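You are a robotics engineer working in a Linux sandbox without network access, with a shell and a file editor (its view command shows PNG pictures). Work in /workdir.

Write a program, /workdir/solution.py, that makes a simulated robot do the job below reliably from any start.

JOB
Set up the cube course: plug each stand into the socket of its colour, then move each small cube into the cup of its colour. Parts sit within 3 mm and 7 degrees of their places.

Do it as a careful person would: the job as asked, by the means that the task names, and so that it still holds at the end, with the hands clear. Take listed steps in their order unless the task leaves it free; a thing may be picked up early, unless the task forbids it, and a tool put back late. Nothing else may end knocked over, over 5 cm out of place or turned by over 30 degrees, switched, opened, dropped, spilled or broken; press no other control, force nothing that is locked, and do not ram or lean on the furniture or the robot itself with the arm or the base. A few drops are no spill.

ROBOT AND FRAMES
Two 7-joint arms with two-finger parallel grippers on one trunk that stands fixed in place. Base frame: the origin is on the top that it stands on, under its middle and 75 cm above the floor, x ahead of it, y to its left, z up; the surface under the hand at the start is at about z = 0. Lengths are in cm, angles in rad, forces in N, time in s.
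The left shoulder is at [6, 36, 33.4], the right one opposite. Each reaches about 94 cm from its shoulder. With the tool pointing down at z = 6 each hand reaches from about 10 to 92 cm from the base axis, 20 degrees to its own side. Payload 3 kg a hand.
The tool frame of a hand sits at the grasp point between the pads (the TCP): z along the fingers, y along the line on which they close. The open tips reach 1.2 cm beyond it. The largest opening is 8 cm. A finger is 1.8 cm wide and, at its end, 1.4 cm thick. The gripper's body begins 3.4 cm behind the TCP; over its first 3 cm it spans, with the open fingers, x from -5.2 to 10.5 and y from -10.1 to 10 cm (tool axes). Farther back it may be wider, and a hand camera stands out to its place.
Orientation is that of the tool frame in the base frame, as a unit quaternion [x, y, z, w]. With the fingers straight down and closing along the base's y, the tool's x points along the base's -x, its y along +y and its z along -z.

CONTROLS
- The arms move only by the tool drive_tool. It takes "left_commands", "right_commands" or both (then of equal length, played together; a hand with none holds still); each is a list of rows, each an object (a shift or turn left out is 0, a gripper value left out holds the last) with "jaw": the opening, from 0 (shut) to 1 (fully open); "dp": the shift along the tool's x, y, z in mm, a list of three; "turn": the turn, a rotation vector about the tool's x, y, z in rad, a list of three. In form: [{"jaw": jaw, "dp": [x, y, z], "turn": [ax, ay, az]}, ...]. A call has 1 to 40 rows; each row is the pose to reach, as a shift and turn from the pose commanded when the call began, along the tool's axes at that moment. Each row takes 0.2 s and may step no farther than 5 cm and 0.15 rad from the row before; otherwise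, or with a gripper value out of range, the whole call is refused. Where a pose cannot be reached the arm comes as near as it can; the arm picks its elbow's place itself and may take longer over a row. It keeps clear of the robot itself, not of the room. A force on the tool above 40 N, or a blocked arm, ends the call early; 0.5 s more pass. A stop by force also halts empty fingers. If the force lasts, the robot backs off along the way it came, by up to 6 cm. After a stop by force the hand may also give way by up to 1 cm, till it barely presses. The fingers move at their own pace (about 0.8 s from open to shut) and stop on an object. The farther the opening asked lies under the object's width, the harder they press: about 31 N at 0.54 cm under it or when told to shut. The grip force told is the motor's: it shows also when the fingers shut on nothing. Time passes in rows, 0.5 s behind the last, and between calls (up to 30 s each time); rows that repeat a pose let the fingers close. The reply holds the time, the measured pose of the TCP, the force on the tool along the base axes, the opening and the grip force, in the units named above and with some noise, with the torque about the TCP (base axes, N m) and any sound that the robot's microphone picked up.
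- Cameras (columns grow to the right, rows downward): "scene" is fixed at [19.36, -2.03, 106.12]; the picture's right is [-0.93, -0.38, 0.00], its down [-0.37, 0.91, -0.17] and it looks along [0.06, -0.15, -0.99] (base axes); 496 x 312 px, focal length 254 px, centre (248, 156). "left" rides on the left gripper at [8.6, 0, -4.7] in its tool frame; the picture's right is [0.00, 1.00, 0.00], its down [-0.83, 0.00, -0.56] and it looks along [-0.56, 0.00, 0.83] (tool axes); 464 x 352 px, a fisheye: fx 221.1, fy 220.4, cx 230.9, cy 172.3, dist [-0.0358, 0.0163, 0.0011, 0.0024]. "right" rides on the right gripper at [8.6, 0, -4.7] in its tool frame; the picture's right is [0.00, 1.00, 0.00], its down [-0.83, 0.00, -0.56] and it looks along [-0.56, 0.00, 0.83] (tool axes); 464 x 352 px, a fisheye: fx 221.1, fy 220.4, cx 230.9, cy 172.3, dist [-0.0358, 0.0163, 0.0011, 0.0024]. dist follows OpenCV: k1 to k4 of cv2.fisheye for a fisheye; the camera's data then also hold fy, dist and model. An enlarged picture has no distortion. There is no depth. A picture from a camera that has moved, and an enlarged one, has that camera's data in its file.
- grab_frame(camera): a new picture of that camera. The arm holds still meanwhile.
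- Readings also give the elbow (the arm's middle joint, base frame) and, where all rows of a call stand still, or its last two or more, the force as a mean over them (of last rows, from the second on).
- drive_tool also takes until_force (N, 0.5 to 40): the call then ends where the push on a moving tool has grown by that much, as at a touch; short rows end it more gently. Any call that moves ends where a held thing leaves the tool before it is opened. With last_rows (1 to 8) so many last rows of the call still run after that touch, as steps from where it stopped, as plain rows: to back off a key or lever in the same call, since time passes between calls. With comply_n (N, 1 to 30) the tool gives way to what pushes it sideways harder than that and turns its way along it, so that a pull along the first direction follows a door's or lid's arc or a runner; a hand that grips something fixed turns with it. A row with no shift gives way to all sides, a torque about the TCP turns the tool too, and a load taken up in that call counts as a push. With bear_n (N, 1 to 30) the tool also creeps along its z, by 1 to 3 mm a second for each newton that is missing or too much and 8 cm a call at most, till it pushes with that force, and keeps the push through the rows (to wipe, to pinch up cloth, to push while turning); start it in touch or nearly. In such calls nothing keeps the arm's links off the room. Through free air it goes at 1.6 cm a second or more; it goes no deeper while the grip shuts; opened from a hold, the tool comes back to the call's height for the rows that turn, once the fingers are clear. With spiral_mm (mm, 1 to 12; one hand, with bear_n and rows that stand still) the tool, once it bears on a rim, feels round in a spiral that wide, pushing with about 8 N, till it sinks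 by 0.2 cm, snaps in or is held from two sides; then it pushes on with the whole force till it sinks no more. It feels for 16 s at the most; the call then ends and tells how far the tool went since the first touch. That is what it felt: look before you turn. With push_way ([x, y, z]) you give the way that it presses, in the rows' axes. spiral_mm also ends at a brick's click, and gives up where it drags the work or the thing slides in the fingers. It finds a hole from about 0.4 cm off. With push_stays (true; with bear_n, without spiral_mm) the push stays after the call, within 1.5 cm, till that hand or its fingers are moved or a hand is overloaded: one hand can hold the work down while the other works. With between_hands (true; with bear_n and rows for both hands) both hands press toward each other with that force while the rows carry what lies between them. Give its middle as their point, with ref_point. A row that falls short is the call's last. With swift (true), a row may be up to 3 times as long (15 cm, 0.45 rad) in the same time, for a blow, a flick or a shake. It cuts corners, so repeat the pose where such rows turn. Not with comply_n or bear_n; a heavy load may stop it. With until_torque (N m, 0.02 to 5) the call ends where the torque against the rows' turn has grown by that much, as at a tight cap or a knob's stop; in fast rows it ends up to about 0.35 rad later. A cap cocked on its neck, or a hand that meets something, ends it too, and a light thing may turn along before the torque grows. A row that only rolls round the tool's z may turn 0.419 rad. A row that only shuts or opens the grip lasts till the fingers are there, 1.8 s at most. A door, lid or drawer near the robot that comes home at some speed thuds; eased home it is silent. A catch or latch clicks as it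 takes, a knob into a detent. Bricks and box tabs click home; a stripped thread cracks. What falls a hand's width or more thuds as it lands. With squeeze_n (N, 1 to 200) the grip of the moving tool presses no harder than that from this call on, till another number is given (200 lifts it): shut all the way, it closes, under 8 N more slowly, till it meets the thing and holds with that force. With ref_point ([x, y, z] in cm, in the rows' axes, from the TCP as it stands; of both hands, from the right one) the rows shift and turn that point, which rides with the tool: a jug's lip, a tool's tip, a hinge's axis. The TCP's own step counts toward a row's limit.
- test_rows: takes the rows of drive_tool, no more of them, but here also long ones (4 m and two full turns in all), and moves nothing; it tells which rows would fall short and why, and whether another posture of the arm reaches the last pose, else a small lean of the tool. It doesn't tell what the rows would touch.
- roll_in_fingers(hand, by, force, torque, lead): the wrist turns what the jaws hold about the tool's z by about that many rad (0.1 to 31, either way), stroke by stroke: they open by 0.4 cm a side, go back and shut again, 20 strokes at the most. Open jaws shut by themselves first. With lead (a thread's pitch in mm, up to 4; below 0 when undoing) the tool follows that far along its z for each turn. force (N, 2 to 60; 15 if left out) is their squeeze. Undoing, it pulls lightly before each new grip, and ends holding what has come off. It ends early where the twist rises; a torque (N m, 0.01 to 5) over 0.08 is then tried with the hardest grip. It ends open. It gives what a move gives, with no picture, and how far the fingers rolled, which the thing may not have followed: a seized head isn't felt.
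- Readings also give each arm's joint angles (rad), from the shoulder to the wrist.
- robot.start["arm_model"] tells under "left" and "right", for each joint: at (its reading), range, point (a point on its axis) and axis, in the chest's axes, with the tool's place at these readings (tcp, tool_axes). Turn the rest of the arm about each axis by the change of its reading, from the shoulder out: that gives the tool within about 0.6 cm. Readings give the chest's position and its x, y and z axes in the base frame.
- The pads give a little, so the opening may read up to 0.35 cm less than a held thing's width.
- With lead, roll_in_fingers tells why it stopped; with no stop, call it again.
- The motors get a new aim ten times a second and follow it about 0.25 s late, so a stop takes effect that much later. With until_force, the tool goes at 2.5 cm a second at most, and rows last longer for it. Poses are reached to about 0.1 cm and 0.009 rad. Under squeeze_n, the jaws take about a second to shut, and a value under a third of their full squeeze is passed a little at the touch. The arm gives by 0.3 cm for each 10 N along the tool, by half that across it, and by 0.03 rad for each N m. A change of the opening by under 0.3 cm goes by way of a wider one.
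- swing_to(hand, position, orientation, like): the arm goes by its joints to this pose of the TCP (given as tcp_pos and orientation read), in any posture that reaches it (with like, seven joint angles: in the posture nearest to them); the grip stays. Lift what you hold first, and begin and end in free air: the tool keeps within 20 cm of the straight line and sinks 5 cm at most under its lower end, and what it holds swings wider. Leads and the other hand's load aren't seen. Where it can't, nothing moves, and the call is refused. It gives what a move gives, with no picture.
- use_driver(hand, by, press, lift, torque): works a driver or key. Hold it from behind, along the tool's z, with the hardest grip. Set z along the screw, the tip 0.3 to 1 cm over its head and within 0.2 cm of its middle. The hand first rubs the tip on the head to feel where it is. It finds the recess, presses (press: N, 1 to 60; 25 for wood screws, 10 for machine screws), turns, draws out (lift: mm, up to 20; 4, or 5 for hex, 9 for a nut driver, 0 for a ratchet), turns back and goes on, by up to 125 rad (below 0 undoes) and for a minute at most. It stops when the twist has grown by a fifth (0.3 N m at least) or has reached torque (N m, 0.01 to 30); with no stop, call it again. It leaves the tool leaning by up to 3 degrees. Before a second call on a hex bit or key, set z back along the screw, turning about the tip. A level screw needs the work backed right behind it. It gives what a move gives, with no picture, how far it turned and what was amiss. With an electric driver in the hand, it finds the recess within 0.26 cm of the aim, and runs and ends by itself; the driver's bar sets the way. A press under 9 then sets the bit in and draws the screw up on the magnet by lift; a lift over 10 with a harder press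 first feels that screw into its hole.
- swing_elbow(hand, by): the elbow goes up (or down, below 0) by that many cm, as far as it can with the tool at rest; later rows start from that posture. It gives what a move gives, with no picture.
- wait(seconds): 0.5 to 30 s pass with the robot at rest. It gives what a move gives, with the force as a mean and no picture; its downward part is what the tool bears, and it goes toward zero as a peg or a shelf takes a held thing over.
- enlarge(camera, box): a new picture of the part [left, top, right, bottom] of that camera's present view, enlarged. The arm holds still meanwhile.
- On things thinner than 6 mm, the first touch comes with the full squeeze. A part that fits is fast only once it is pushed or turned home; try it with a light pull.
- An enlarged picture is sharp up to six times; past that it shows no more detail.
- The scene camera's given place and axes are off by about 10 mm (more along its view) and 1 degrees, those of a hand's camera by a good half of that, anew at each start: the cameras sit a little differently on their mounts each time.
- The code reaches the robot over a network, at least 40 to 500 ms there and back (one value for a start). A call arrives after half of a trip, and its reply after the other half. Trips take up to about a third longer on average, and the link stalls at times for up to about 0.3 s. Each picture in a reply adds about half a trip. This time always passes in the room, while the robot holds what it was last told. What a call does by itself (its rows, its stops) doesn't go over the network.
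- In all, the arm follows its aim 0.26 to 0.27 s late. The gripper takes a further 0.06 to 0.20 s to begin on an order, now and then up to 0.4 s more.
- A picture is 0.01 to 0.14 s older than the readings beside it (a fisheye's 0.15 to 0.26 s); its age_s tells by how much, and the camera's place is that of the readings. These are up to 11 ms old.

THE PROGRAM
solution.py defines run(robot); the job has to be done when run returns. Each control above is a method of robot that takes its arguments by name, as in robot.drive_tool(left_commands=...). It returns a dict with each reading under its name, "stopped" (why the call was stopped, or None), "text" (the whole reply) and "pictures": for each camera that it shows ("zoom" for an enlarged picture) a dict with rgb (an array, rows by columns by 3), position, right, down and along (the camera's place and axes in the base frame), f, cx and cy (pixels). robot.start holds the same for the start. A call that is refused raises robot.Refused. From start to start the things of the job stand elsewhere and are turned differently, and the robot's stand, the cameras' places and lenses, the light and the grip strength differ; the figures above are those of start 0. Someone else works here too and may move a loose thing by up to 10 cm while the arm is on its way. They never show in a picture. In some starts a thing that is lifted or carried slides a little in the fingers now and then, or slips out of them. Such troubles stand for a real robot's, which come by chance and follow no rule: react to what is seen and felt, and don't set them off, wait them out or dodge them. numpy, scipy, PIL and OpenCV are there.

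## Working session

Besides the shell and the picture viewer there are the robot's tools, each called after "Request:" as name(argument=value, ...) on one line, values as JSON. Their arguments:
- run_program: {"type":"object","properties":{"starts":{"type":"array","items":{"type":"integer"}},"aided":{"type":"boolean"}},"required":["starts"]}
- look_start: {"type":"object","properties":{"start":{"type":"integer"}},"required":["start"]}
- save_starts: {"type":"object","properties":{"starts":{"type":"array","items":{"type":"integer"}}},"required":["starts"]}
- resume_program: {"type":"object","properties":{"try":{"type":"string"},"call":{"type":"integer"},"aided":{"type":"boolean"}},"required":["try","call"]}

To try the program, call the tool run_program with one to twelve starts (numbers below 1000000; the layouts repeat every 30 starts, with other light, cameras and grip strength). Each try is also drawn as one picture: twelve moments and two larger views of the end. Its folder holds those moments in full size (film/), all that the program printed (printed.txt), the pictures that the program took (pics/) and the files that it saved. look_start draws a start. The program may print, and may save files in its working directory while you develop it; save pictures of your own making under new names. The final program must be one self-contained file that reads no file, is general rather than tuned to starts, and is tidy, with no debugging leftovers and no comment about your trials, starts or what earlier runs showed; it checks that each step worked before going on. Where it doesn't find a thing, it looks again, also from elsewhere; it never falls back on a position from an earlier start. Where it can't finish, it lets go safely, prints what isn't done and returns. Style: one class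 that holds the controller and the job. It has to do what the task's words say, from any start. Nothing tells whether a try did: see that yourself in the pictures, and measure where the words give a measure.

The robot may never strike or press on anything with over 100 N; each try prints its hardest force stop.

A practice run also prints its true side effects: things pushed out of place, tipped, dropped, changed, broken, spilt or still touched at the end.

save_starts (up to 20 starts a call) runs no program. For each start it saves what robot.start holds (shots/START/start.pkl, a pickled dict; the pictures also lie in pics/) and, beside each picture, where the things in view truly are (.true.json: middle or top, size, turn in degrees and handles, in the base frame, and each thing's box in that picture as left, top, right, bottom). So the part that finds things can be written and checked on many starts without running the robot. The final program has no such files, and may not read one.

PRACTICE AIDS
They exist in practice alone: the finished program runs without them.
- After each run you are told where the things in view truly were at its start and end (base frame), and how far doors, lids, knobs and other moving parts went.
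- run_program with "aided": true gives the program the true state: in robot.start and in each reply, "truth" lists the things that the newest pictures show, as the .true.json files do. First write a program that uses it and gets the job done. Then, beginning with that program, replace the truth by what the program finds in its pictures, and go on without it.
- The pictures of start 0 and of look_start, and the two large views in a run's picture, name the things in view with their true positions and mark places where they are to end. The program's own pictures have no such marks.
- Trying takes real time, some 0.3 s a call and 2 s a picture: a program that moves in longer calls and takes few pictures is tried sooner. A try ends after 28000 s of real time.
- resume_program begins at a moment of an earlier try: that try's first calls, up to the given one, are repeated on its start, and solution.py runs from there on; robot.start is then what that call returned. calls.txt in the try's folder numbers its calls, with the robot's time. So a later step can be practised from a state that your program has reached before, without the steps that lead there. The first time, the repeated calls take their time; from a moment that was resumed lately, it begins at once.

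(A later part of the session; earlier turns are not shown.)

```bash
cd /workdir && cat p2_vis.py
```

```text
# ---------------------------------------------------------------------------------- vision

DARK, BARE = 5, 6

# How far (cm) from a predicted outline its edge is sought, pass by pass.
FAR, NEAR = (1.0, 0.6, 0.3, 0.15, 0.1), (0.3, 0.15, 0.1)

# How far a pose may be off before it is fitted: three shifts (cm) and three turns (rad).
LOOSE = (2.0, 2.0, 0.6, 0.15, 0.15, 0.3)
RESTING = (2.0, 2.0, 0.4, 0.01, 0.01, 0.3)
KNOWN = (0.3, 0.3, 0.15, 0.02, 0.02, 0.05)
FIXED = (0.1, 0.1, 0.02, 0.001, 0.001, 0.01)
MEASURED = (0.02, 0.02, 0.02, 0.001, 0.001, 0.001)
SIDEWAYS = (0.5, 0.5, 0.03, 0.003, 0.003, 0.03)
LEVEL = (2.0, 2.0, 0.1, 0.002, 0.002, 0.2)
PINCHED = (0.5, 0.1, 0.5, 0.01, 0.15, 0.02)


def colour_maps(rgb):
    """How well each pixel matches each of COLOURS, a dark plate and a bare bench or mat (0 to 1)."""
    hue, saturation, value = cv2.split(cv2.cvtColor(rgb / 255, cv2.COLOR_RGB2HSV))
    pale = ramp(value, 0.85, 0.95)
    value = value / max(np.percentile(value, 85), 0.05)

    def near(centre, full, none):
        return ramp(abs(wrap(hue - centre)), none, full)

    # Bright light bleaches a colour and shifts its hue; these two measures stay about the same.
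    yellowness, blueness = hue + 60 * saturation, hue - 55 * np.minimum(saturation, 0.87)
    wood = ramp(abs(yellowness - 62), 15, 9) * near(42, 21, 26) * ramp(saturation, 0.14, 0.22)
    bluish = near(198, 21, 28) * np.maximum(ramp(saturation, 0.38, 0.5), ramp(saturation * value, 0.2, 0.3))
    on_mat = (bluish > 0.9) & (blueness < 157)
    mat = np.clip(np.median(blueness[on_mat]) if on_mat.mean() > 0.05 else 0, 147.5, 154)
    red = near(2, 9, 16) * ramp(saturation + 0.15 * pale, 0.3, 0.42)
    green = near(128, 27, 45) * ramp(saturation + 0.1 * pale, 0.25, 0.37)
    yellow = near(54, 14, 19) * ramp(yellowness, 72, 80) * ramp(saturation, 0.25, 0.35)
    blue = bluish * ramp(blueness - mat, 2.5, 6.5)
    # In glare, yellow can't be told from the bench nor blue from the mat.
    glare = 0.6 * ramp(np.median(rgb, axis=2), 215, 235) * ramp(saturation, 0.05, 0.12)
    yellow, blue = np.maximum(yellow, glare * near(56, 7, 11)), np.maximum(blue, glare * near(184, 8, 14))
    white = ramp(saturation, 0.32, 0.2) * ramp(value, 0.45, 0.58) * (1 - wood)
    dark = ramp(saturation, 0.45, 0.33) * ramp(value, 0.66, 0.54)
    maps = np.dstack([red, green, yellow, blue]) * ramp(value, 0.08, 0.16)[..., None]
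    return np.dstack([maps, white, dark, np.maximum(wood, bluish)]).astype(np.float32)


def make_view(picture, nominal, mount):
    """An enlarged (pinhole) picture, with the camera's nominal pose corrected by its mount's error."""
    rgb = cv2.GaussianBlur(picture["rgb"].astype(np.float32), (0, 0), 0.7)
    return Record(rgb=rgb, maps=colour_maps(rgb), size=np.array(rgb.shape[1::-1]), f=picture["f"],
                  centre=np.array([picture["cx"], picture["cy"]]),
                  nominal=nominal, pose=nominal @ mount, own=np.zeros((0, 8, 3)), things={}, held=None)


def camera_pose(picture):
    axes = np.array([picture["right"], picture["down"], picture["along"]]).T
    return frame(picture["position"], Rotation.from_matrix(axes).as_matrix())


def project(view, points):
    local = (points - view.pose[:3, 3]) @ view.pose[:3, :3]
    return view.centre + view.f * local[..., :2] / np.maximum(local[..., 2:], 0.5)


def rays_through(view, pixels):
    return np.c_[(pixels - view.centre) / view.f, np.ones(len(pixels))] @ view.pose[:3, :3].T


def at_height(view, pixel, z):
    ray = rays_through(view, np.array([pixel]))[0]
    return view.pose[:3, 3] + ray * (z - view.pose[2, 3]) / min(ray[2], -0.05)


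def depth_of(view, points):
    return np.maximum((points - view.pose[:3, 3]) @ view.pose[:3, 2], 0.5)


def in_frame(view, pixels):
    return ((pixels > 4) & (pixels < view.size - 5)).all(-1)


def sample(image, pixels):
    pixels = pixels.astype(np.float32)
    return cv2.remap(image, pixels[..., 0], pixels[..., 1], cv2.INTER_LINEAR, borderMode=cv2.BORDER_REPLICATE)


def others_in(view, name):
    """The solids of the hand and of all other known things, with their colours (-1: none)."""
    solids, colours = [view.own], [np.full(len(view.own), -1)]
    for other, pose in view.things.items():
        if other != name:
            solids.append(apply(pose, SHAPES[other].solids))
            colours.append(SHAPES[other].colours)
    return np.concatenate(solids), np.concatenate(colours)


def outline(view, name, pose):
    """The points of a thing's outline that should show as colour edges, and their share of all.
    A cube in the hand is so near that all its edges are used, whatever colour lies beside them."""
    shape, eye, plain = SHAPES[name], view.pose[:3, 3], name == view.held and name in CUBES
    solids = apply(pose, shape.solids)
    normals, offsets = face_planes(solids)
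    facing = (normals @ eye > offsets)[shape.owners[:, None], shape.faces]
    index = np.flatnonzero(facing.any(1) if plain else facing[:, 0] != facing[:, 1])
    points, owners = apply(pose, shape.points[index]), shape.owners[index]
    pixels, depths = project(view, points), depth_of(view, points)
    along = project(view, points + 0.05 * shape.tangents[index] @ pose[:3, :3].T) - pixels
    outward = unit(np.c_[along[:, 1], -along[:, 0]])
    outward *= np.sign((outward * (pixels - project(view, solids.mean(1))[owners])).sum(1))[:, None]
    rays = rays_through(view, pixels + 2 * outward)
    outer = np.isinf(ray_depths(solids, eye, rays)).all(1) | plain
    if is_socketed(name, pose):
        outer &= points[:, 2] > HOLDER_TOP
    keep = outer & in_frame(view, pixels)
    others, colours = others_in(view, name)
    if len(others):
        hits = ray_depths(others, eye, rays[keep])
        same = colours == shape.colours[owners[keep], None]
        keep[keep] = ~((hits < depths[keep, None]) | (same & np.isfinite(hits))).any(1)
    return Record(points=shape.points[index[keep]], colours=shape.colours[owners[keep]],
                  pixels=pixels[keep], outward=outward[keep], scale=view.f / depths[keep],
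                  share=keep.sum() / max(outer.sum(), 1), plain=plain)


def find_edges(view, line, reach):
    """For each outline point, the offset (px) of the best colour edge within reach (cm),
    and how surely the thing's colour ends there (0 to 1)."""
    radius = np.ceil(np.clip(reach * np.median(line.scale), 2.5, 40))
    steps = np.arange(-radius - 3, radius + 3.1, 0.5)
    pixels = line.pixels[:, None] + steps[:, None] * line.outward[:, None]
    match = np.zeros(pixels.shape[:2])
    for colour in np.unique(line.colours):
        match[line.colours == colour] = sample(view.maps[..., colour], pixels[line.colours == colour])
    profiles = sample(view.rgb, pixels)
    change = 2 * gaussian_filter1d(profiles, 1.2, axis=1, order=1)
    # A change along the thing's own colour is mostly shading, unless the thing is white.
    tint = unit((profiles * match[..., None]).sum(1, keepdims=True))
    shading = (change * tint).sum(2, keepdims=True) * (line.colours != COLOURS.index("white"))[:, None, None]
    slope = np.linalg.norm(change - 0.75 * shading * tint, axis=2)
    peaks = slope[:, 6:-6] >= np.maximum(slope[:, 5:-7], slope[:, 7:-5])
    ending = match[:, :-12] * (1 - 0.75 * match[:, 12:]) * (1 - 0.6 * match[:, 9:-3])
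    response = slope[:, 6:-6] * (0.4 + 0.6 * peaks) * np.maximum(ending, 0.4 * line.plain)
    best = (response / (1 + 0.5 * (steps[6:-6] / radius) ** 2)).argmax(1)
    rows = np.arange(len(best))
    before, peak, after = (slope[rows, best + 6 + k] for k in (-1, 0, 1))
    fine = np.clip((before - after) / np.minimum(before - 2 * peak + after, -1e-6) / 4, -0.5, 0.5)
    sure = (response[rows, best] > 1.2) * (1 - 0.7 * ramp(match[rows, best + 12], 0.5, 1.0) * (not line.plain))
    return steps[best + 6] + fine, sure


def fit(name, pose, views, spread, reaches=NEAR, axes=np.eye(3), calibrate=False):
    """Refines a pose on the outlines in the views. spread: how far it may be off (3 shifts, 3 turns,
    along the given axes). With calibrate, the common mount error of the views is refined too."""
    anchor, pose = pose, pose.copy()
    mount = np.linalg.inv(views[0].nominal) @ views[0].pose
    mount_spread = [1, 1, 1, 0.02, 0.02, 0.02] if calibrate else [1e-6] * 6
    prior = np.diag(1 / np.r_[spread, mount_spread])
    prior[:6, :6] = prior[:6, :6] @ np.kron(np.eye(2), axes.T)
    for reach in reaches:
        found = []
        for view in views:
            line = outline(view, name, pose)
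            if len(line.points) > 5:
                offsets, sure = find_edges(view, line, reach)
                edge = line.pixels + offsets[:, None] * line.outward
                found.append((view, line, edge, sure * np.sqrt(25 / max(sure.sum(), 25))))
        for _ in range(4):
            drift = np.r_[pose[:3, 3] - anchor[:3, 3], rotvec(pose[:3, :3] @ anchor[:3, :3].T),
                          mount[:3, 3] * calibrate, rotvec(mount) * calibrate]
            rows, errors = [prior], [prior @ drift]
            for view, line, edge, weight in found:
                points, camera = apply(pose, line.points), view.pose[:3, :3]
                pixels = project(view, points)
                error = ((pixels - edge) * line.outward).sum(1) / line.scale
                pull = np.c_[line.outward, -(line.outward * (pixels - view.centre)).sum(1) / view.f] @ camera.T
                noise = 0.012 + 0.6 / line.scale
                weight = weight / noise / np.sqrt(1 + (error / np.maximum(reach / 3, noise)) ** 2)
                rows.append(weight[:, None] * np.c_[pull, np.cross(points - pose[:3, 3], pull), -pull @ camera,
                                                    -np.cross(points - view.pose[:3, 3], pull) @ camera])
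                errors.append(weight * error)
            rows = np.concatenate(rows)
            step = -np.linalg.solve(rows.T @ rows, rows.T @ np.concatenate(errors))
            pose = frame(pose[:3, 3] + step[:3], from_rotvec(step[3:6]) @ pose[:3, :3])
            if calibrate:
                mount = mount @ frame(step[6:9], from_rotvec(step[9:]))
                for view in views:
                    view.pose = view.nominal @ mount
    return pose


def agreement(view, name, pose, tolerance=0.05):
    """How well a picture bears out a pose (0 to 1), and the share of the outline that it can show."""
    line = outline(view, name, pose)
    if len(line.points) < 8:
        return 0.0, 0.0
    offsets, sure = find_edges(view, line, 2 * tolerance + 0.1)
    score = np.mean(sure * np.exp(-(offsets / (0.8 + tolerance * line.scale)) ** 2 / 2))
    if name != PLATE and not line.plain:
        core = apply(pose, SHAPES[name].core)
        pixels, eye = project(view, core), view.pose[:3, 3]
        shown = in_frame(view, pixels)
        others = others_in(view, name)[0]
        if len(others):
            shown &= ray_depths(others, eye, core - eye).min(1) > 1
        if shown.any():
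            score *= ramp(sample(view.maps[..., SHAPES[name].colours[0]], pixels[None, shown]).mean(), 0.4, 0.85)
    return score, line.share


def paint(size, corners):
    """A mask of the convex hulls of sets of pixels."""
    mask = np.zeros(tuple(size[::-1]), np.uint8)
    for pixels in np.clip(corners, -4000, 4000):
        cv2.fillConvexPoly(mask, cv2.convexHull(np.round(pixels * 16).astype(np.int32)), 1, shift=4)
    return mask


def ballot(view, name):
    """Each pixel's vote for (1) or against (-1) showing the thing; 0 where something else may hide it."""
    colour = SHAPES[name].colours[0]
    match = view.maps[..., colour]
    others, colours = others_in(view, name)
    explained = cv2.dilate(paint(view.size, project(view, others[np.isin(colours, (colour, -1))])), np.ones((5, 5)))
    covered = paint(view.size, project(view, others))
    return np.where((explained > 0) | ((covered > 0) & (match < 0.5)), 0, 2 * match - 1).astype(np.float32)


def guesses(view, name):
    """Rough poses of a thing, from matching its silhouettes to the unexplained blobs of its colour."""
    votes = ballot(view, name)
    solid = cv2.morphologyEx((votes > 0.3).astype(np.uint8), cv2.MORPH_OPEN, np.ones((5, 5)))
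    _, _, stats, middles = cv2.connectedComponentsWithStats(solid)
    found = []
    for (left, top, width, height, area), middle in zip(stats[1:], middles[1:]):
        spot = at_height(view, middle, height_of(name) / 2)
        scale = view.f / depth_of(view, spot)
        if not 6 < area / scale ** 2 < 300 or (spot[:2] < WORK_AREA[0]).any() or (spot[:2] > WORK_AREA[1]).any():
            continue
        shrink, corner = 4 / scale, np.array([left, top]) - 7 * scale
        size = np.int32((np.array([width, height]) + 14 * scale) * shrink)
        patch = cv2.warpAffine(votes, np.c_[np.eye(2) * shrink, -corner * shrink], tuple(size))
        for way in RESTS[name]:
            ranked = []
            for rest in way:
                pose = frame(spot * (1, 1, 0)) @ rest
                pixels = project(view, apply(pose, SHAPES[name].solids)) * shrink
                origin = pixels.min((0, 1)) - 3
                inside = paint(np.int32(np.minimum(pixels.max((0, 1)) - origin + 4, size)), pixels - origin)
                ring = cv2.dilate(inside, np.ones((5, 5))) - inside
                tally = (cv2.matchTemplate(patch, inside.astype(np.float32), cv2.TM_CCORR)
                         - cv2.matchTemplate(np.maximum(patch, 0), ring.astype(np.float32), cv2.TM_CCORR))
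                _, best, _, where = cv2.minMaxLoc(tally)
                pixel = project(view, pose[:3, 3]) + (where - origin) / shrink + corner
                ranked.append((best / max(inside.sum(), 1), frame(at_height(view, pixel, pose[2, 3]), pose[:3, :3])))
            found.append(max(ranked, key=lambda guess: guess[0]))
    found.sort(key=lambda guess: -guess[0])
    return [pose for score, pose in found[:4] if score > max(0.3, found[0][0] - 0.25)]


def peg_votes(view, name, pose):
    """For each quarter turn of a stand, the area (square cm) by which the picture favours it over the others."""
    votes, areas = ballot(view, name), []
    for angle in range(0, period_of(name), 90):
        solids = apply(pose @ spin(angle), SHAPES[name].solids)
        if is_socketed(name, pose):
            solids[..., 2] = np.maximum(solids[..., 2], HOLDER_TOP)
        areas.append((votes * paint(view.size, project(view, solids))).sum())
    return (areas - np.mean(areas)) * (depth_of(view, pose[:3, 3]) / view.f) ** 2


def turn_peg(name, pose, views):
    """The pose with the quarter turn about the thing's axis that suits its peg best."""
    if period_of(name) == 90:
        return pose
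    votes = sum(peg_votes(view, name, fit(name, pose, [view], SIDEWAYS, NEAR[:2])) for view in views)
    return pose @ spin(90 * votes.argmax()) if votes.max() > votes[0] + 0.05 else pose


def refine(name, pose, views, spread, reaches=FAR, axes=np.eye(3)):
    """Fits a pose, and again if the peg turns out to be turned otherwise."""
    pose = fit(name, pose, views, spread, reaches, axes)
    turned = turn_peg(name, pose, views)
    return pose if turned is pose else fit(name, turned, views, spread, NEAR, axes)


def settle(name, pose, views, spread, reaches=FAR):
    """Refines the pose of a thing at rest; only one that is already tilted may tilt further."""
    if 8 < tilt_of(pose) < 170:
        return refine(name, pose, views, spread[:3] + LOOSE[3:], reaches)
    return refine(name, levelled(pose, 8), views, spread, reaches)


def evidence(name, pose, views):
    """How strongly the views speak for a pose (up to 0.4 each), less a margin for an unlikely one."""
    scores, shares = np.transpose([agreement(view, name, fit(name, pose, [view], SIDEWAYS)) for view in views])
    oddness = 0.1 * (8 < tilt_of(pose) < 50) + 0.15 * (tilt_of(pose) > 110) + ramp(foot_of(name, pose), -0.6, -1.5)
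    return ramp(shares, 0.15, 0.6) @ np.maximum(scores - 0.6, -0.3) - oddness


def locate(name, views, hints=()):
    """The best (evidence, pose) for a thing in the views, beginning with the hinted poses."""
    best = (0.0, None)
    starts = itertools.chain(((views[-1], hint) for hint in hints),
                             ((view, guess) for view in views[::-1] for guess in guesses(view, name)))
    for view, start in starts:
        pose = settle(name, start, [view], RESTING)
        if agreement(view, name, pose)[0] < 0.75:
            pose = refine(name, pose, [view], LOOSE, FAR[1:])
        if agreement(view, name, pose)[0] > 0.6:
            pose = settle(name, pose, [seen for seen in views if outline(seen, name, pose).share > 0.3] or [view], RESTING)
            best = max(best, (evidence(name, pose, views), pose), key=lambda found: found[0])
        if best[0] > min(0.65, 0.3 * len(views)):
            break
    return best


def top_view(view, middle, half, z, per_cm):
    """Pixel places of a level square grid (rows along y, columns along x), and its points."""
    steps = np.arange(-half, half, 1 / per_cm)
    points = np.dstack([*np.meshgrid(middle[0] + steps, middle[1] + steps), np.full((len(steps),) * 2, z)])
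    return project(view, points), points


def guess_plate(view):
    """A rough pose of the course plate, from its dark top and the places of its colours."""
    per_cm, half = 2, 14
    pixels, points = top_view(view, at_height(view, view.size / 2, 0), 34, SOCKET_TOP - 0.6, per_cm)
    maps = [sample(view.maps[..., k], pixels) * in_frame(view, pixels) for k in range(DARK + 1)]
    size, best = np.array([2 * half * per_cm + 1] * 2), (-np.inf, None)
    for yaw in range(0, 360, 4):
        def stencil(corners):
            mask = paint(size, [(corners @ turn("z", yaw)[:2, :2].T + half) * per_cm]).astype(np.float32)
            return mask / mask.sum()

        stencils = [stencil(square(3.5) + PLACES[colour]) for colour in COLOURS]
        stencils.append(4 * stencil(square(PLATE_SIZE)) - 2 * stencil(square(PLATE_SIZE) * 1.15))
        votes = sum(np.minimum(cv2.matchTemplate(np.float32(m), s, cv2.TM_CCORR), 0.7 if k < DARK else 9)
                    for k, (m, s) in enumerate(zip(maps, stencils)))
        _, score, _, (col, row) = cv2.minMaxLoc(votes)
        if score > best[0]:
            best = score, frame(points[row + half * per_cm, col + half * per_cm] * (1, 1, 0), turn("z", yaw))
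    return best[1]


def bare_spots(view, middle):
    """Points on the bench with nothing round them, the roomiest first."""
    per_cm = 4
    pixels, points = top_view(view, middle, 24, 0.0, per_cm)
    rgb = cv2.GaussianBlur(sample(view.rgb, pixels), (0, 0), 0.8)
    change = cv2.morphologyEx(rgb, cv2.MORPH_GRADIENT, np.ones((3, 3))).sum(2) / (rgb.sum(2) + 30)
    taken = paint(view.size, project(view, others_in(view, None)[0])).astype(np.float32)
    bare = (sample(view.maps[..., BARE], pixels) > 0.5) & (change < 0.11) & in_frame(view, pixels)
    bare &= sample(taken, pixels) < 0.5
    room = cv2.distanceTransform(np.pad(bare, 1).astype(np.uint8), cv2.DIST_L2, 5)[1:-1, 1:-1] / per_cm
    spots = []
    while room.max() > 3.4 and len(spots) < 12:
        spots.append(points[np.unravel_index(room.argmax(), room.shape)])
        room[np.linalg.norm(points - spots[-1], axis=2) < 4] = 0
    return spots
```

```bash
cd /workdir && sed -n 1,330p p3_job.py
```

```text
# ---------------------------------------------------------------------------------- the job

# Views of the bench: the hand, the point that it faces and the twist of its wrist.
SURVEY = [("left", (48, -15), 20), ("left", (30, 0), 60), ("right", (45, -22), -40), ("right", (55, -48), -40)]
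FURTHER_VIEWS = [("left", (55, 10), 0), ("left", (20, -10), 0), ("right", (32, -55), 0), ("right", (66, -25), 0)]
HANDOVER = np.array([48.0, -12.0, 0.0])
# Views of the plate for a calibration: distance, twist, lean and how far off the picture's middle it is.
CALIBRATION = [(34, 0, 20, 0.4), (19, 65, 15, 0), (30, 30, 10, -0.4), (24, -65, -18, 0), (21, -20, 10, 0)]
# Sideways offsets with which a thing is offered to its socket or cup, one after the other.
OFFSETS = [(0, 0), (0, 0), (0.08, 0.08), (-0.08, -0.08), (0.08, -0.08), (-0.08, 0.08), (0, 0)]
# Costs and tilts for laying down a stand that can't be stood up in one go; from both it settles on its side.
LYING_TILTS = [(15, 80), (30, 120)]
ATTEMPTS, SEARCHES = 14, 2


def label(name):
    return "the " + " ".join(name)


class CubeCourse:
    """The controller and the job. A step that doesn't work raises RuntimeError and is tried again."""

    def __init__(self, robot):
        self.robot, self.readings = robot, dict(robot.start)
        self.hand, self.held, self.grip = None, None, None
        self.cameras = {hand: np.linalg.inv(self.tool(hand)) @ camera_pose(robot.start["pictures"][hand])
                        for hand in ARMS}
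        self.mounts, self.things, self.last_seen = {}, {}, {}
        self.sightings = {name: [] for name in STANDS + CUBES}
        self.attempts = dict.fromkeys(STANDS + CUBES, 0)
        self.vain_searches = dict.fromkeys(STANDS + CUBES, 0)
        self.out_of_reach = {hand: [] for hand in ARMS}
        self.failed_grasps, self.waiting = [], set()

    # ------------------------------------------------------------------ moving

    def tool(self, hand=None):
        hand = hand or self.hand
        rotation = Rotation.from_quat(self.readings[f"{hand}_orientation"]).as_matrix()
        return frame(self.readings[f"{hand}_tcp_pos"], rotation)

    def opening(self):
        return self.readings[f"{self.hand}_grip_width"]

    def commands(self, origin, poses, width=None):
        jaw = {} if width is None else {"jaw": min(width / MAX_OPENING, 1.0)}
        steps = [np.linalg.inv(origin) @ pose for pose in poses]
        return {f"{self.hand}_commands":
                [dict(dp=(10 * step[:3, 3]).tolist(), turn=rotvec(step).tolist(), **jaw) for step in steps]}

    def drive(self, waypoints, width=None, **options):
        """Moves through the waypoints; returns whether the move ran to its end."""
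        poses = [self.tool()]
        for waypoint in waypoints:
            poses += eased(self.hand, poses[-1], waypoint)
        poses.append(poses[-1])
        for first in range(0, len(poses) - 1, 40):
            rows = self.commands(poses[first], poses[first + 1:first + 41], width)
            self.readings.update(self.robot.drive_tool(**rows, **options))
            self.check_hold()
            if self.readings["stopped"]:
                return False
        return True

    def check_hold(self):
        if self.held and abs(self.opening() - gripped_width(self.held, self.grip)) > 0.6:
            name, self.held = self.held, None
            self.things[name] = self.tool() @ self.grip
            self.forget(name)
            raise RuntimeError(f"{label(name)} is not between the fingers")

    def set_jaws(self, width):
        self.readings.update(self.robot.drive_tool(**self.commands(np.eye(4), [np.eye(4)], width)))

    def rise(self, height):
        self.drive([raised(self.tool(), height)])

    def withdraw(self, angles):
        """Lifts the working hand clear of the bench and swings its arm to a posture."""
        if self.tool()[2, 3] < 23:
            self.rise(24 - self.tool()[2, 3])
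        pose = tool_at(self.robot.start["arm_model"][self.hand], angles, self.readings["chest position"])
        orientation = Rotation.from_matrix(pose[:3, :3]).as_quat()
        for share in (0.3, 0.5, 1.0):
            try:
                self.readings.update(self.robot.swing_to(hand=self.hand, position=pose[:3, 3].tolist(),
                                                         orientation=orientation.tolist(), like=angles))
                break
            except self.robot.Refused:
                self.travel(between(self.hand, self.tool(), pose, [share])[0])
        if gap(self.tool(), pose)[0] > 3:
            raise RuntimeError(f"the {self.hand} arm was stopped on its way")

    def use(self, hand):
        """Makes an arm the working one, with its elbow up, and parks the other."""
        if self.hand != hand:
            self.hand = next(other for other in ARMS if other != hand)
            self.withdraw(ARMS[self.hand].parked)
            self.hand = hand
            self.withdraw(ARMS[hand].ready)
        elif abs(self.readings[f"{hand}_joint angles"][2]) > 0.9 and not self.held:
            self.withdraw(ARMS[hand].ready)

    def cloud(self, without=None):
        """Points on the surfaces of the known things."""
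        clouds = [apply(pose, SHAPES[name].cloud) for name, pose in self.things.items() if name != without]
        return np.concatenate([np.zeros((0, 3)), *clouds])

    def route(self, start, end, name=None, grip=None):
        """Waypoints up, across and down: over everything, or with a load as low as is safe."""
        boxes = HAND_BODY + finger_boxes(MAX_OPENING) + (load_boxes(name, grip) if name else [])
        cloud, floor = self.cloud(name), CLUTTER_TOP + 2
        if not name and np.linalg.norm((end - start)[:2, 3]) > 3:
            floor = max(STAND_HEIGHT.values()) + 2
        for height in np.arange(min(start[2, 3], end[2, 3]), 32, 1.5):
            first, last = (raised(pose, max(height - pose[2, 3], 0)) for pose in (start, end))
            if all(lowest(boxes, pose) > floor and box_distance(boxes, pose, cloud) > 1.3
                   for pose in eased(self.hand, first, last)):
                break
        return [first] * bool(height > start[2, 3]) + [last] * bool(height > end[2, 3]) + [end]

    def reaches(self, waypoints):
        """Whether the working arm can follow the waypoints."""
        poses = [self.tool()]
        for waypoint in waypoints:
            distance, angle = gap(poses[-1], waypoint)
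            count = 1 if distance < 12 and angle < 25 else 5
            poses += between(self.hand, poses[-1], waypoint, np.linspace(0, 1, count + 1)[1:])
        return "short" not in self.robot.test_rows(**self.commands(poses[0], poses[1:]))["text"]

    def travel(self, end, width=None):
        """Moves to a pose, over whatever is in the way; returns whether the arm reached it."""
        if not self.drive(self.route(self.tool(), end, self.held, self.grip), width):
            raise RuntimeError("the hand was stopped on its way")
        if is_near(self.tool(), end, 1.0, 4):
            return True
        self.out_of_reach[self.hand].append(end)
        return False

    def align(self, aim, point, tolerance):
        """Corrects the pose until a point of the tool frame is over the place that aim gives it."""
        for _ in range(3):
            miss = apply(aim, point) - apply(self.tool(), point)
            if np.linalg.norm(miss[:2]) < tolerance and gap(self.tool(), aim)[1] < 0.6:
                return
            self.drive([aim], until_force=6)

    # ------------------------------------------------------------------ looking

    def viewpoint(self, point, distance, yaw, lean, aside=0.0):
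        """The tool pose, well above the bench, at which the camera faces a point."""
        camera = self.cameras[self.hand]
        axes = turn("z", yaw) @ turn("y", lean) @ DOWN @ camera[:3, :3]
        sight, tool = axes @ unit(np.array([aside, -0.15, 1])), frame(point, axes) @ np.linalg.inv(camera)
        bottom = lowest(HAND_BODY + finger_boxes(MAX_OPENING) + (load_boxes(self.held, self.grip) if self.held else []), tool)
        return frame(-sight * max(distance, (bottom - 14) / sight[2])) @ tool

    def go_to_best(self, options):
        """Travels to the cheapest of the (cost, tool pose) options that the arm reaches."""
        for _, tool in sorted(options, key=lambda option: option[0]):
            if strain(self.hand, tool) < np.inf and self.reaches(self.route(self.tool(), tool, self.held, self.grip)):
                if self.travel(tool, None if self.held else MAX_OPENING):
                    return True
        return False

    def face(self, point, distance, twist, lean, aside=0.0):
        """Brings the camera to where it faces a point, with the wrist twisted and leant about that far."""
        yaw = twist + np.subtract(*heading_of(self.hand, frame(point, DOWN)))
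        return self.go_to_best([(abs(more_yaw) / 25 + abs(more_lean) / 11,
                                 self.viewpoint(point, distance, yaw + more_yaw, lean + more_lean, aside))
                                for more_yaw in (0, -25, 25, -50, 50, -80, 80) for more_lean in (0, -12, 12, -25)])

    def look(self, point, radius):
        """An enlarged picture of what lies within radius of a point."""
        lens, tool = self.robot.start["pictures"][self.hand], self.tool()
        nominal, mount = tool @ self.cameras[self.hand], self.mounts.get(self.hand, np.eye(4))
        way = apply(np.linalg.inv(nominal @ mount), point)
        middle = (lens["cx"], lens["cy"]) + lens["f"] * np.arctan2(np.hypot(*way[:2]), way[2]) * unit(way[:2])
        half = lens["f"] * np.arctan2(radius, np.linalg.norm(way))
        box = np.r_[np.maximum(middle - half, 0), np.minimum(middle + half, lens["rgb"].shape[1::-1])]
        picture = self.robot.enlarge(camera=self.hand, box=box.astype(int).tolist())["pictures"]["zoom"]
        view = make_view(picture, nominal, mount)
        view.own = apply(tool, np.array([block(*box) for box in finger_boxes(self.opening()) + HAND_BODY[:1]]))
        if self.held:
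            self.things[self.held] = tool @ self.grip
        view.things, view.held = dict(self.things), self.held
        return view

    def forget(self, name):
        self.last_seen[name], self.sightings[name] = self.things.pop(name), []

    def track(self, name, view, subject):
        """Checks a known thing against a picture. Its pose is renewed if it has moved or is the subject."""
        pose = self.things[name]
        sight = pose[:3, 3] - view.pose[:3, 3]
        slack = 0.2 + 0.012 * (sight @ sight) / max(-sight[2], 1)
        if outline(view, name, pose).share < (0.2 if subject else 0.5) or slack > 0.9:
            return
        seen = fit(name, pose, [view], KNOWN if subject else SIDEWAYS, FAR[1:])
        score = agreement(view, name, seen)[0]
        if score < (0.55 if subject else 0.3):
            self.forget(name)
            del view.things[name]
        elif subject or score > 0.7 and not is_near(seen, pose, slack, 7):
            views = self.sightings[name] = self.sightings[name][-3:] + [view]
            self.things[name] = view.things[name] = turn_peg(name, seen, views)

    def take_in(self, view, subject=None):
        known = [name for name in STANDS + CUBES if name in self.things and name != self.held]
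        for name in sorted(known, key=lambda name: depth_of(view, self.things[name][:3, 3])):
            self.track(name, view, name == subject)
        for name in STANDS + CUBES:
            if name not in self.things:
                self.sightings[name] = self.sightings[name][-3:] + [view]

    def identify(self):
        """Seeks each thing whose place isn't known in the pictures taken since it was lost."""
        for name in STANDS + CUBES:
            if name not in self.things and self.sightings[name]:
                hints = [self.last_seen[name]] if name in self.last_seen else []
                hints += self.homes(name)[:1] if hints and base_of(name) in self.things else []
                strength, pose = locate(name, self.sightings[name], hints)
                if strength > 0.27:
                    self.things[name] = pose
                    for view in itertools.chain(*self.sightings.values()):
                        view.things.setdefault(name, pose)

    def examine(self, point, distance=36, twist=0):
        """Takes in a wide view round a point, if the working hand can get one."""
        if self.face(point, distance, twist, 10):
            view = self.look(point, 0.68 * distance)
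            self.take_in(view)
            return view
        return None

    def look_at(self, name):
        """Takes in a close view of a thing from where the hand is, and notes whether it sits in its place."""
        view = self.look(middle_of(name, self.things[name]), 10)
        self.take_in(view, name)
        self.identify()
        home = self.home_near(name, 0.7, 7)
        if home is not None and is_near(fit(name, home, [view], SIDEWAYS), home, 0.3, 6):
            self.things[name] = home

    def study(self, name):
        """Looks at a thing from the side on which its lower part shows best."""
        pose, options = self.things[name], []
        peg = apply(pose, SHAPES[name].solids[-1])
        others = np.concatenate([apply(self.things[other], SHAPES[other].solids) for other in self.things if other != name])
        for yaw in yaw_of(pose) + np.arange(22.5, 360, 45):
            tool = self.viewpoint(peg.mean(0), 22, yaw, -29)
            eye = (tool @ self.cameras[self.hand])[:3, 3]
            hidden = (ray_depths(others, eye, np.maximum(peg, (-99, -99, 2)) - eye).min(1) < 1).mean()
            options.append((8 * hidden + strain(self.hand, tool), tool))
        if self.go_to_best(options):
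            self.look_at(name)

    def find_plate(self):
        for point, twist in itertools.product(((32, -20, 0), (32, 0, 0), (48, -25, 0)), (0, -60)):
            if self.face(np.array(point), 38, twist, 15):
                view = self.look(np.array(point), 28)
                pose = fit(PLATE, guess_plate(view), [view], (2, 2, 2, 0.03, 0.03, 0.2), FAR)
                score, share = agreement(view, PLATE, pose, 0.15)
                if score > 0.5 and share > 0.2:
                    self.things[PLATE] = frame(pose[:3, 3] * (1, 1, 0), turn("z", yaw_of(pose)))
                    return
        raise RuntimeError("the course plate was not found")

    def calibrate(self):
        """Finds how the working hand's camera sits on its mount, from several views of the plate.
        The first camera also measures the plate's pose, which the second then relies on."""
        if PLATE not in self.things:
            self.find_plate()
        middle, views = self.things[PLATE][:3, 3] + (0, 0, 2), []
        needed, spread = (3, MEASURED) if self.mounts else (4, LEVEL)
        for stance in CALIBRATION:
            if self.face(middle, *stance):
                views.append(self.look(middle, 14))
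            if len(views) >= needed:
                for view in views:
                    view.pose = view.nominal
                pose = fit(PLATE, self.things[PLATE], views, spread, (1.5, 1.2) + FAR, calibrate=True)
                if np.median([agreement(view, PLATE, pose)[0] for view in views]) > 0.65:
                    self.things[PLATE] = levelled(pose)
                    self.mounts[self.hand] = np.linalg.inv(views[0].nominal) @ views[0].pose
                    return
        del self.things[PLATE]
        raise RuntimeError(f"the {self.hand} camera could not be calibrated")

    def survey(self):
        self.mounts.clear()
        for hand, (x, y), twist in SURVEY:
            self.use(hand)
            if hand not in self.mounts:
                self.calibrate()
            self.examine(np.array([x, y, 0]), 36, twist)
        self.identify()

    def search(self, name):
        """Looks for a thing, first round the place where it was, then all over the bench."""
        views = [(hand, point, 36, twist + more) for more in (0, 90) for hand, point, twist in FURTHER_VIEWS + SURVEY]
        views.sort(key=lambda view: view[0] != self.hand)
        if name in self.last_seen:
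            views[:0] = [(self.hand, self.last_seen[name][:2, 3], 30, twist) for twist in (0, 80, -80)]
        for hand, (x, y), distance, twist in views:
            self.use(hand)
            self.examine(np.array([x, y, 0]), distance, twist)
            self.identify()
            if name in self.things:
                return
        self.vain_searches[name] += 1
        raise RuntimeError(f"{label(name)} was not found")

    # ------------------------------------------------------------------ planning

    def homes(self, name):
        """The poses in which a thing is where it belongs."""
        base = base_of(name)
        if base != PLATE:
            position = (0, 0, CUBE - CUP_DEPTH)
        elif name in CUBES:
            position = (*PLACES["white"], WHITE_CUP_TOP + CUBE - CUP_DEPTH)
        else:
            position = (*PLACES[name[0]], PLATE_TOP + height_of(name))
        home = levelled(self.things[base]) @ frame(position)
        return [home @ spin(angle) for angle in range(0, 360, period_of(name))]

    def home_near(self, name, distance, angle):
        if name not in self.things or base_of(name) not in self.things or name == self.held:
            return None
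```

```bash
cd /workdir && sed -n 330,640p p3_job.py
```

```text
            return None
        return next((home for home in self.homes(name) if is_near(self.things[name], home, distance, angle)), None)

    def is_home(self, name):
        """Only a look from close by sets a thing's pose exactly to its home."""
        return self.home_near(name, 0.01, 0.1) is not None

    def in_the_way(self, name):
        """Another thing that lies where this one belongs."""
        boxes, home = load_boxes(name, np.eye(4)), self.homes(name)[0]
        return next((other for other, pose in self.things.items()
                     if other not in (name, PLATE) and other[0] != name[0]
                     and box_distance(boxes, home, apply(pose, SHAPES[other].cloud)) < 0.3), None)

    def is_out_of_reach(self, hand, tool):
        return any(np.linalg.norm((tool - pose)[:3, 3] * (1, 1, 0.05)) < 0.5 and gap(tool, pose)[1] < 4
                   for pose in self.out_of_reach[hand])

    def pick_cost(self, hand, pick):
        failures = sum(is_near(pick, other, 2, 45) for other in self.failed_grasps)
        return strain(hand, pick) + 1.5 * (hand != self.hand) + 4 * failures

    def hemming(self, name):
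        """As few things as possible that have to go before a hand can get at this one, cubes first."""
        pose, opening, choices = self.things[name], width_of(name) + WIDE_PLAY, []
        clouds = {other: apply(self.things[other], SHAPES[other].cloud)
                  for other in CUBES + STANDS + [PLATE] if other in self.things and other != name}
        for cost, grip in grips(name, pose):
            pick = pose @ np.linalg.inv(grip)
            others = [other for other, cloud in clouds.items() if clearance(pick, opening, cloud) < 0.3]
            if others and PLATE not in others:
                choices.append((cost + min(self.pick_cost(hand, pick) for hand in ARMS) + 4 * len(others), others))
        return min(choices, default=(0, []))[1]

    def placings(self, hand, name, grip, targets):
        """The ways to put down a gripped thing at one of the (cost, pose) targets. Where the hand can't
        go low enough, a cube may be let go once it is inside the rim of its cup."""
        for (cost, target), drop in itertools.product(targets, (0.0, 0.4, 0.8) if name in CUBES else (0.0,)):
            place = raised(target, drop) @ np.linalg.inv(grip)
            yield Record(cost=cost + 4 * drop + strain(hand, place), hand=hand, name=name, grip=grip,
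                         target=target, drop=drop, place=place)

    def plans(self, name, targets):
        """The ways to take a thing and put it down at one of the targets, the best first."""
        pose, cloud, options, known = self.things[name], self.cloud(name), [], {}
        own = apply(pose, SHAPES[name].cloud)
        for hand, (cost, grip) in itertools.product(ARMS, grips(name, pose)):
            pick = pose @ np.linalg.inv(grip)
            cost += self.pick_cost(hand, pick)
            if cost < np.inf and box_distance(HAND_BODY, pick, own) > 0.3:
                for option in self.placings(hand, name, grip, targets):
                    option.cost, option.pick = option.cost + cost, pick
                    options.append(option)

        def cost_at(tool, play):
            key = (*tool.round(2).flat, play)
            if key not in known:
                known[key] = crowding(clearance(tool, width_of(name) + play, cloud))
            return known[key]

        def extra_cost(option):
            cost = cost_at(option.pick, WIDE_PLAY)
            return cost + cost_at(option.place, NARROW_PLAY) if cost < np.inf else cost

        return cheapest(options, extra_cost)

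    def choose(self, plans):
        """The first plan that its arm can carry out; that arm is made the working one."""
        for plan in itertools.islice(plans, 300):
            if self.is_out_of_reach(plan.hand, plan.pick) or self.is_out_of_reach(plan.hand, plan.place):
                continue
            self.use(plan.hand)
            over_pick, over_place = raised(plan.pick, HOVER), raised(plan.place, HOVER)
            going = self.route(self.tool(), over_pick) + [plan.pick]
            carrying = [over_pick] + self.route(over_pick, over_place, plan.name, plan.grip) + [plan.place]
            if self.reaches(going + carrying):
                return plan
            self.out_of_reach[plan.hand].append(plan.place if self.reaches(going) else plan.pick)
        return None

    def resting_places(self, name):
        """(cost, pose) for bare places within reach of both arms where a thing can stand to be taken anew."""
        spots = []
        for twist in (0, 60, -60):
            view = None if spots else self.examine(HANDOVER, 36, twist)
            spots += [spot for spot in (bare_spots(view, HANDOVER) if view else [])
                      if all(28 < np.linalg.norm((spot - arm.shoulder)[:2]) < 74 for arm in ARMS.values())]
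        rotations = [(0, turn("z", yaw_of(self.things[PLATE])))]
        if name in STANDS:
            rotations += [(cost, turn("y", tilt) @ turn("z", side))
                          for cost, tilt in LYING_TILTS for side in range(0, 360, 90)]
        rests = [(cost, on_bench(name, turn("z", yaw) @ rotation))
                 for cost, rotation in rotations for yaw in range(0, 360, 90)]
        return [(cost + 0.3 * index, frame(spot - middle_of(name, rest) * (1, 1, 0)) @ rest)
                for index, spot in enumerate(spots[:4]) for cost, rest in rests]

    # ------------------------------------------------------------------ handling

    def pick(self, plan):
        """Takes a thing; returns False if it turns out not to lie as the plan has it."""
        name, opening = plan.name, width_of(plan.name) + WIDE_PLAY
        if not self.travel(raised(plan.pick, HOVER), opening):
            return False
        self.look_at(name)
        if name not in self.things or self.is_home(name):
            self.failed_grasps.append(plan.pick)
            return False
        pose = levelled(self.things[name])
        pick = pose @ np.linalg.inv(plan.grip)
        if not is_near(pick, plan.pick, 1.0, 8) or clearance(pick, opening, self.cloud(name)) < 0.1:
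            return False
        self.drive([raised(pick, 3.0)])
        self.drive([pick], until_force=5)
        if self.tool()[2, 3] > pick[2, 3] + 0.5:
            self.failed_grasps.append(pick)
            raise RuntimeError(f"the fingers did not get down beside {label(name)}")
        self.align(pick, np.zeros(3), 0.12)
        self.set_jaws(0)
        self.held, self.grip = name, squared_up(np.linalg.inv(self.tool()) @ pose)
        self.check_hold()
        self.rise(HOVER)
        return True

    def measure_grip(self, view):
        """Finds how the held thing sits in the fingers."""
        name, tool = self.held, self.tool()
        best, best_score = None, 0.0
        for shift, sink, lean in [(0, 0, 0), *itertools.product((0, -0.8, 0.8), (0, 0.7), (0, -15, 15))]:
            start = tool @ frame((shift, 0, sink), turn("y", lean)) @ self.grip
            pose = refine(name, start, [view], PINCHED, FAR[1:], tool[:3, :3])
            score = agreement(view, name, pose)[0] - np.dot(gap(pose, tool @ self.grip), (0.05, 0.004))
            if score > best_score:
                best, best_score = pose, score
            if best_score > 0.8:
                break
        if best_score < 0.45:
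            raise RuntimeError(f"{label(name)} could not be seen in the hand")
        self.grip = np.linalg.inv(tool) @ best
        self.things[name] = view.things[name] = best

    def hover_over(self, targets):
        """Carries the held thing to above the best of the (cost, pose) targets and returns that plan."""
        name, cloud, opening = self.held, self.cloud(self.held), width_of(self.held) + NARROW_PLAY
        options = cheapest(list(self.placings(self.hand, name, self.grip, targets)),
                           lambda option: crowding(clearance(option.place, opening, cloud) + 0.15))
        for plan in itertools.islice(options, 12):
            over = raised(plan.place, HOVER)
            if self.reaches(self.route(self.tool(), over, name, self.grip) + [plan.place]) and self.travel(over):
                return plan
        raise RuntimeError(f"{label(name)} can't be put down as it is held")

    def sighted(self, target, base, view):
        """A target on the thing base, corrected by where a picture shows that thing."""
        seen = fit(base, self.things[base], [view], FIXED)
        if agreement(view, base, seen)[0] > 0.5:
            return levelled(seen) @ np.linalg.inv(levelled(self.things[base])) @ target
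        if base == PLATE:
            return target
        self.forget(base)
        raise RuntimeError(f"{label(base)} is not where it was")

    def place(self, targets, base=None):
        """Puts the held thing down at one of the (cost, pose) targets, which lie on the thing base."""
        name = self.held
        depth = 0.0 if not base else CUP_DEPTH if name in CUBES else SOCKET_TOP - PLATE_TOP
        for offset in OFFSETS:
            plan = self.hover_over(targets)
            view = self.look(self.tool()[:3, 3] - (0, 0, 2 + height_of(name) / 2), 10)
            self.measure_grip(view)
            target = self.sighted(plan.target, base, view) if base else plan.target
            place = frame((*offset, plan.drop)) @ target @ np.linalg.inv(self.grip)
            if is_near(place, plan.place, 0.5, 4):
                if self.lower(place, depth, plan.drop):
                    self.release(target)
                    return
                self.rise(3.0)
        raise RuntimeError(f"{label(name)} did not go into its place")

    def lower(self, place, depth, drop):
        """Lowers the held thing by feel into a hollow of some depth, to drop above its floor."""
        over = raised(place, depth - drop + 0.45)
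        self.drive([raised(over, 1.2)])
        if not self.drive([over], until_force=5):
            return not depth
        self.align(over, apply(self.grip, np.array([0, 0, -height_of(self.held)])), 0.05)
        if drop:
            return self.drive([raised(place, -0.1)], until_force=3)
        self.drive([raised(place, -0.3 if depth else -0.8)], until_force=12 if depth else 3)
        return not depth or self.tool()[2, 3] - place[2, 3] < depth - 0.55

    def release(self, pose):
        name, self.held = self.held, None
        roomy = clearance(self.tool(), width_of(name) + WIDE_PLAY, self.cloud(name)) > 0.3
        self.set_jaws(width_of(name) + (WIDE_PLAY if roomy else NARROW_PLAY))
        self.things[name], self.sightings[name] = raised(pose, 0.02), []
        self.rise(HOVER)
        self.look_at(name)

    def put_aside(self, name):
        """Takes a thing to a bare place where either hand can take it anew; returns whether there is a way."""
        targets = self.resting_places(name)
        if name not in self.things:
            raise RuntimeError(f"{label(name)} is not where it was")
        plan = self.choose(self.plans(name, targets))
        if plan and self.pick(plan):
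            self.place(targets)
        return bool(plan)

    def dig_out(self, name):
        """Puts aside what hems a thing in, and then the thing itself."""
        for other in self.hemming(name) + [name]:
            if not self.put_aside(other):
                raise RuntimeError(f"there is no way to take {label(other)}")

    def move(self, name):
        """Takes a thing to its home, or else does what makes that possible."""
        if self.home_near(name, 1.5, 10) is not None or period_of(name) > 90 and tilt_of(self.things[name]) < 20:
            self.study(name)
        if name not in self.things or base_of(name) not in self.things or self.is_home(name):
            return
        targets, obstacle = [(0, home) for home in self.homes(name)], self.in_the_way(name)
        plan = None if obstacle else self.choose(self.plans(name, targets))
        if plan:
            if self.pick(plan):
                self.place(targets, base_of(name))
        elif not self.put_aside(obstacle or name):
            if name in CUBES or name in self.waiting:
                self.dig_out(obstacle or name)
            self.waiting.add(name)

    def recover(self):
        """After a setback: sets down what is held and lifts the hand clear."""
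        if self.held:
            try:
                self.place(self.resting_places(self.held))
            except (RuntimeError, self.robot.Refused):
                if self.held:
                    self.drive([raised(self.tool(), 1 - self.tool()[2, 3])], until_force=3)
                    self.release(self.tool() @ self.grip)
        else:
            self.set_jaws(max(self.opening(), CUP + WIDE_PLAY))
            self.rise(max(15 - self.tool()[2, 3], 1))

    # ------------------------------------------------------------------ the steps in their order

    def undone(self):
        return [name for name in STANDS + CUBES if not self.is_home(name)]

    def next_thing(self):
        """All stands come before any cube, and the cubes go from the lowest cup to the highest. A lying stand
        needs the most room, so it goes first; one that is hemmed in or keeps failing waits for the others."""
        undone = self.undone()
        due = [name for name in undone if name in self.things and self.attempts[name] < ATTEMPTS]
        if not set(undone) & set(STANDS):
            return due[0] if due else None
        return min((name for name in due if name in STANDS), default=None, key=lambda name: (
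            (name in self.waiting) + self.attempts[name] // 4, tilt_of(self.things[name]) < 20))

    def find_all(self):
        for name in STANDS + CUBES:
            for _ in range(SEARCHES):
                if name not in self.things and self.vain_searches[name] < SEARCHES:
                    self.attempt(self.search, name)

    def attempt(self, step, *arguments):
        """Runs a step and returns whether it worked."""
        try:
            step(*arguments)
            return True
        except (RuntimeError, self.robot.Refused) as setback:
            print(f"Setback: {setback}.")
            if step != self.recover:
                self.attempt(self.recover)
            return False

    def inspect(self):
        """Looks at the whole course from two sides."""
        for twist in (-45, 45):
            middle = self.things[PLATE][:3, 3] + (0, 0, 6)
            if self.face(middle, 30, twist, 10):
                self.take_in(self.look(middle, 17))
        self.identify()

    def work(self):
        if any(self.attempt(self.survey) for _ in range(3)):
            self.find_all()
            while name := self.next_thing():
                self.attempts[name] += 1
                self.attempt(self.move, name)
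                if not self.undone():
                    self.attempt(self.inspect)
                self.find_all()
        self.attempt(self.withdraw, ARMS[self.hand].ready)
        for name in self.undone():
            print(f"Not done: {label(name)} is not in its place.")


def run(robot):
    CubeCourse(robot).work()
```

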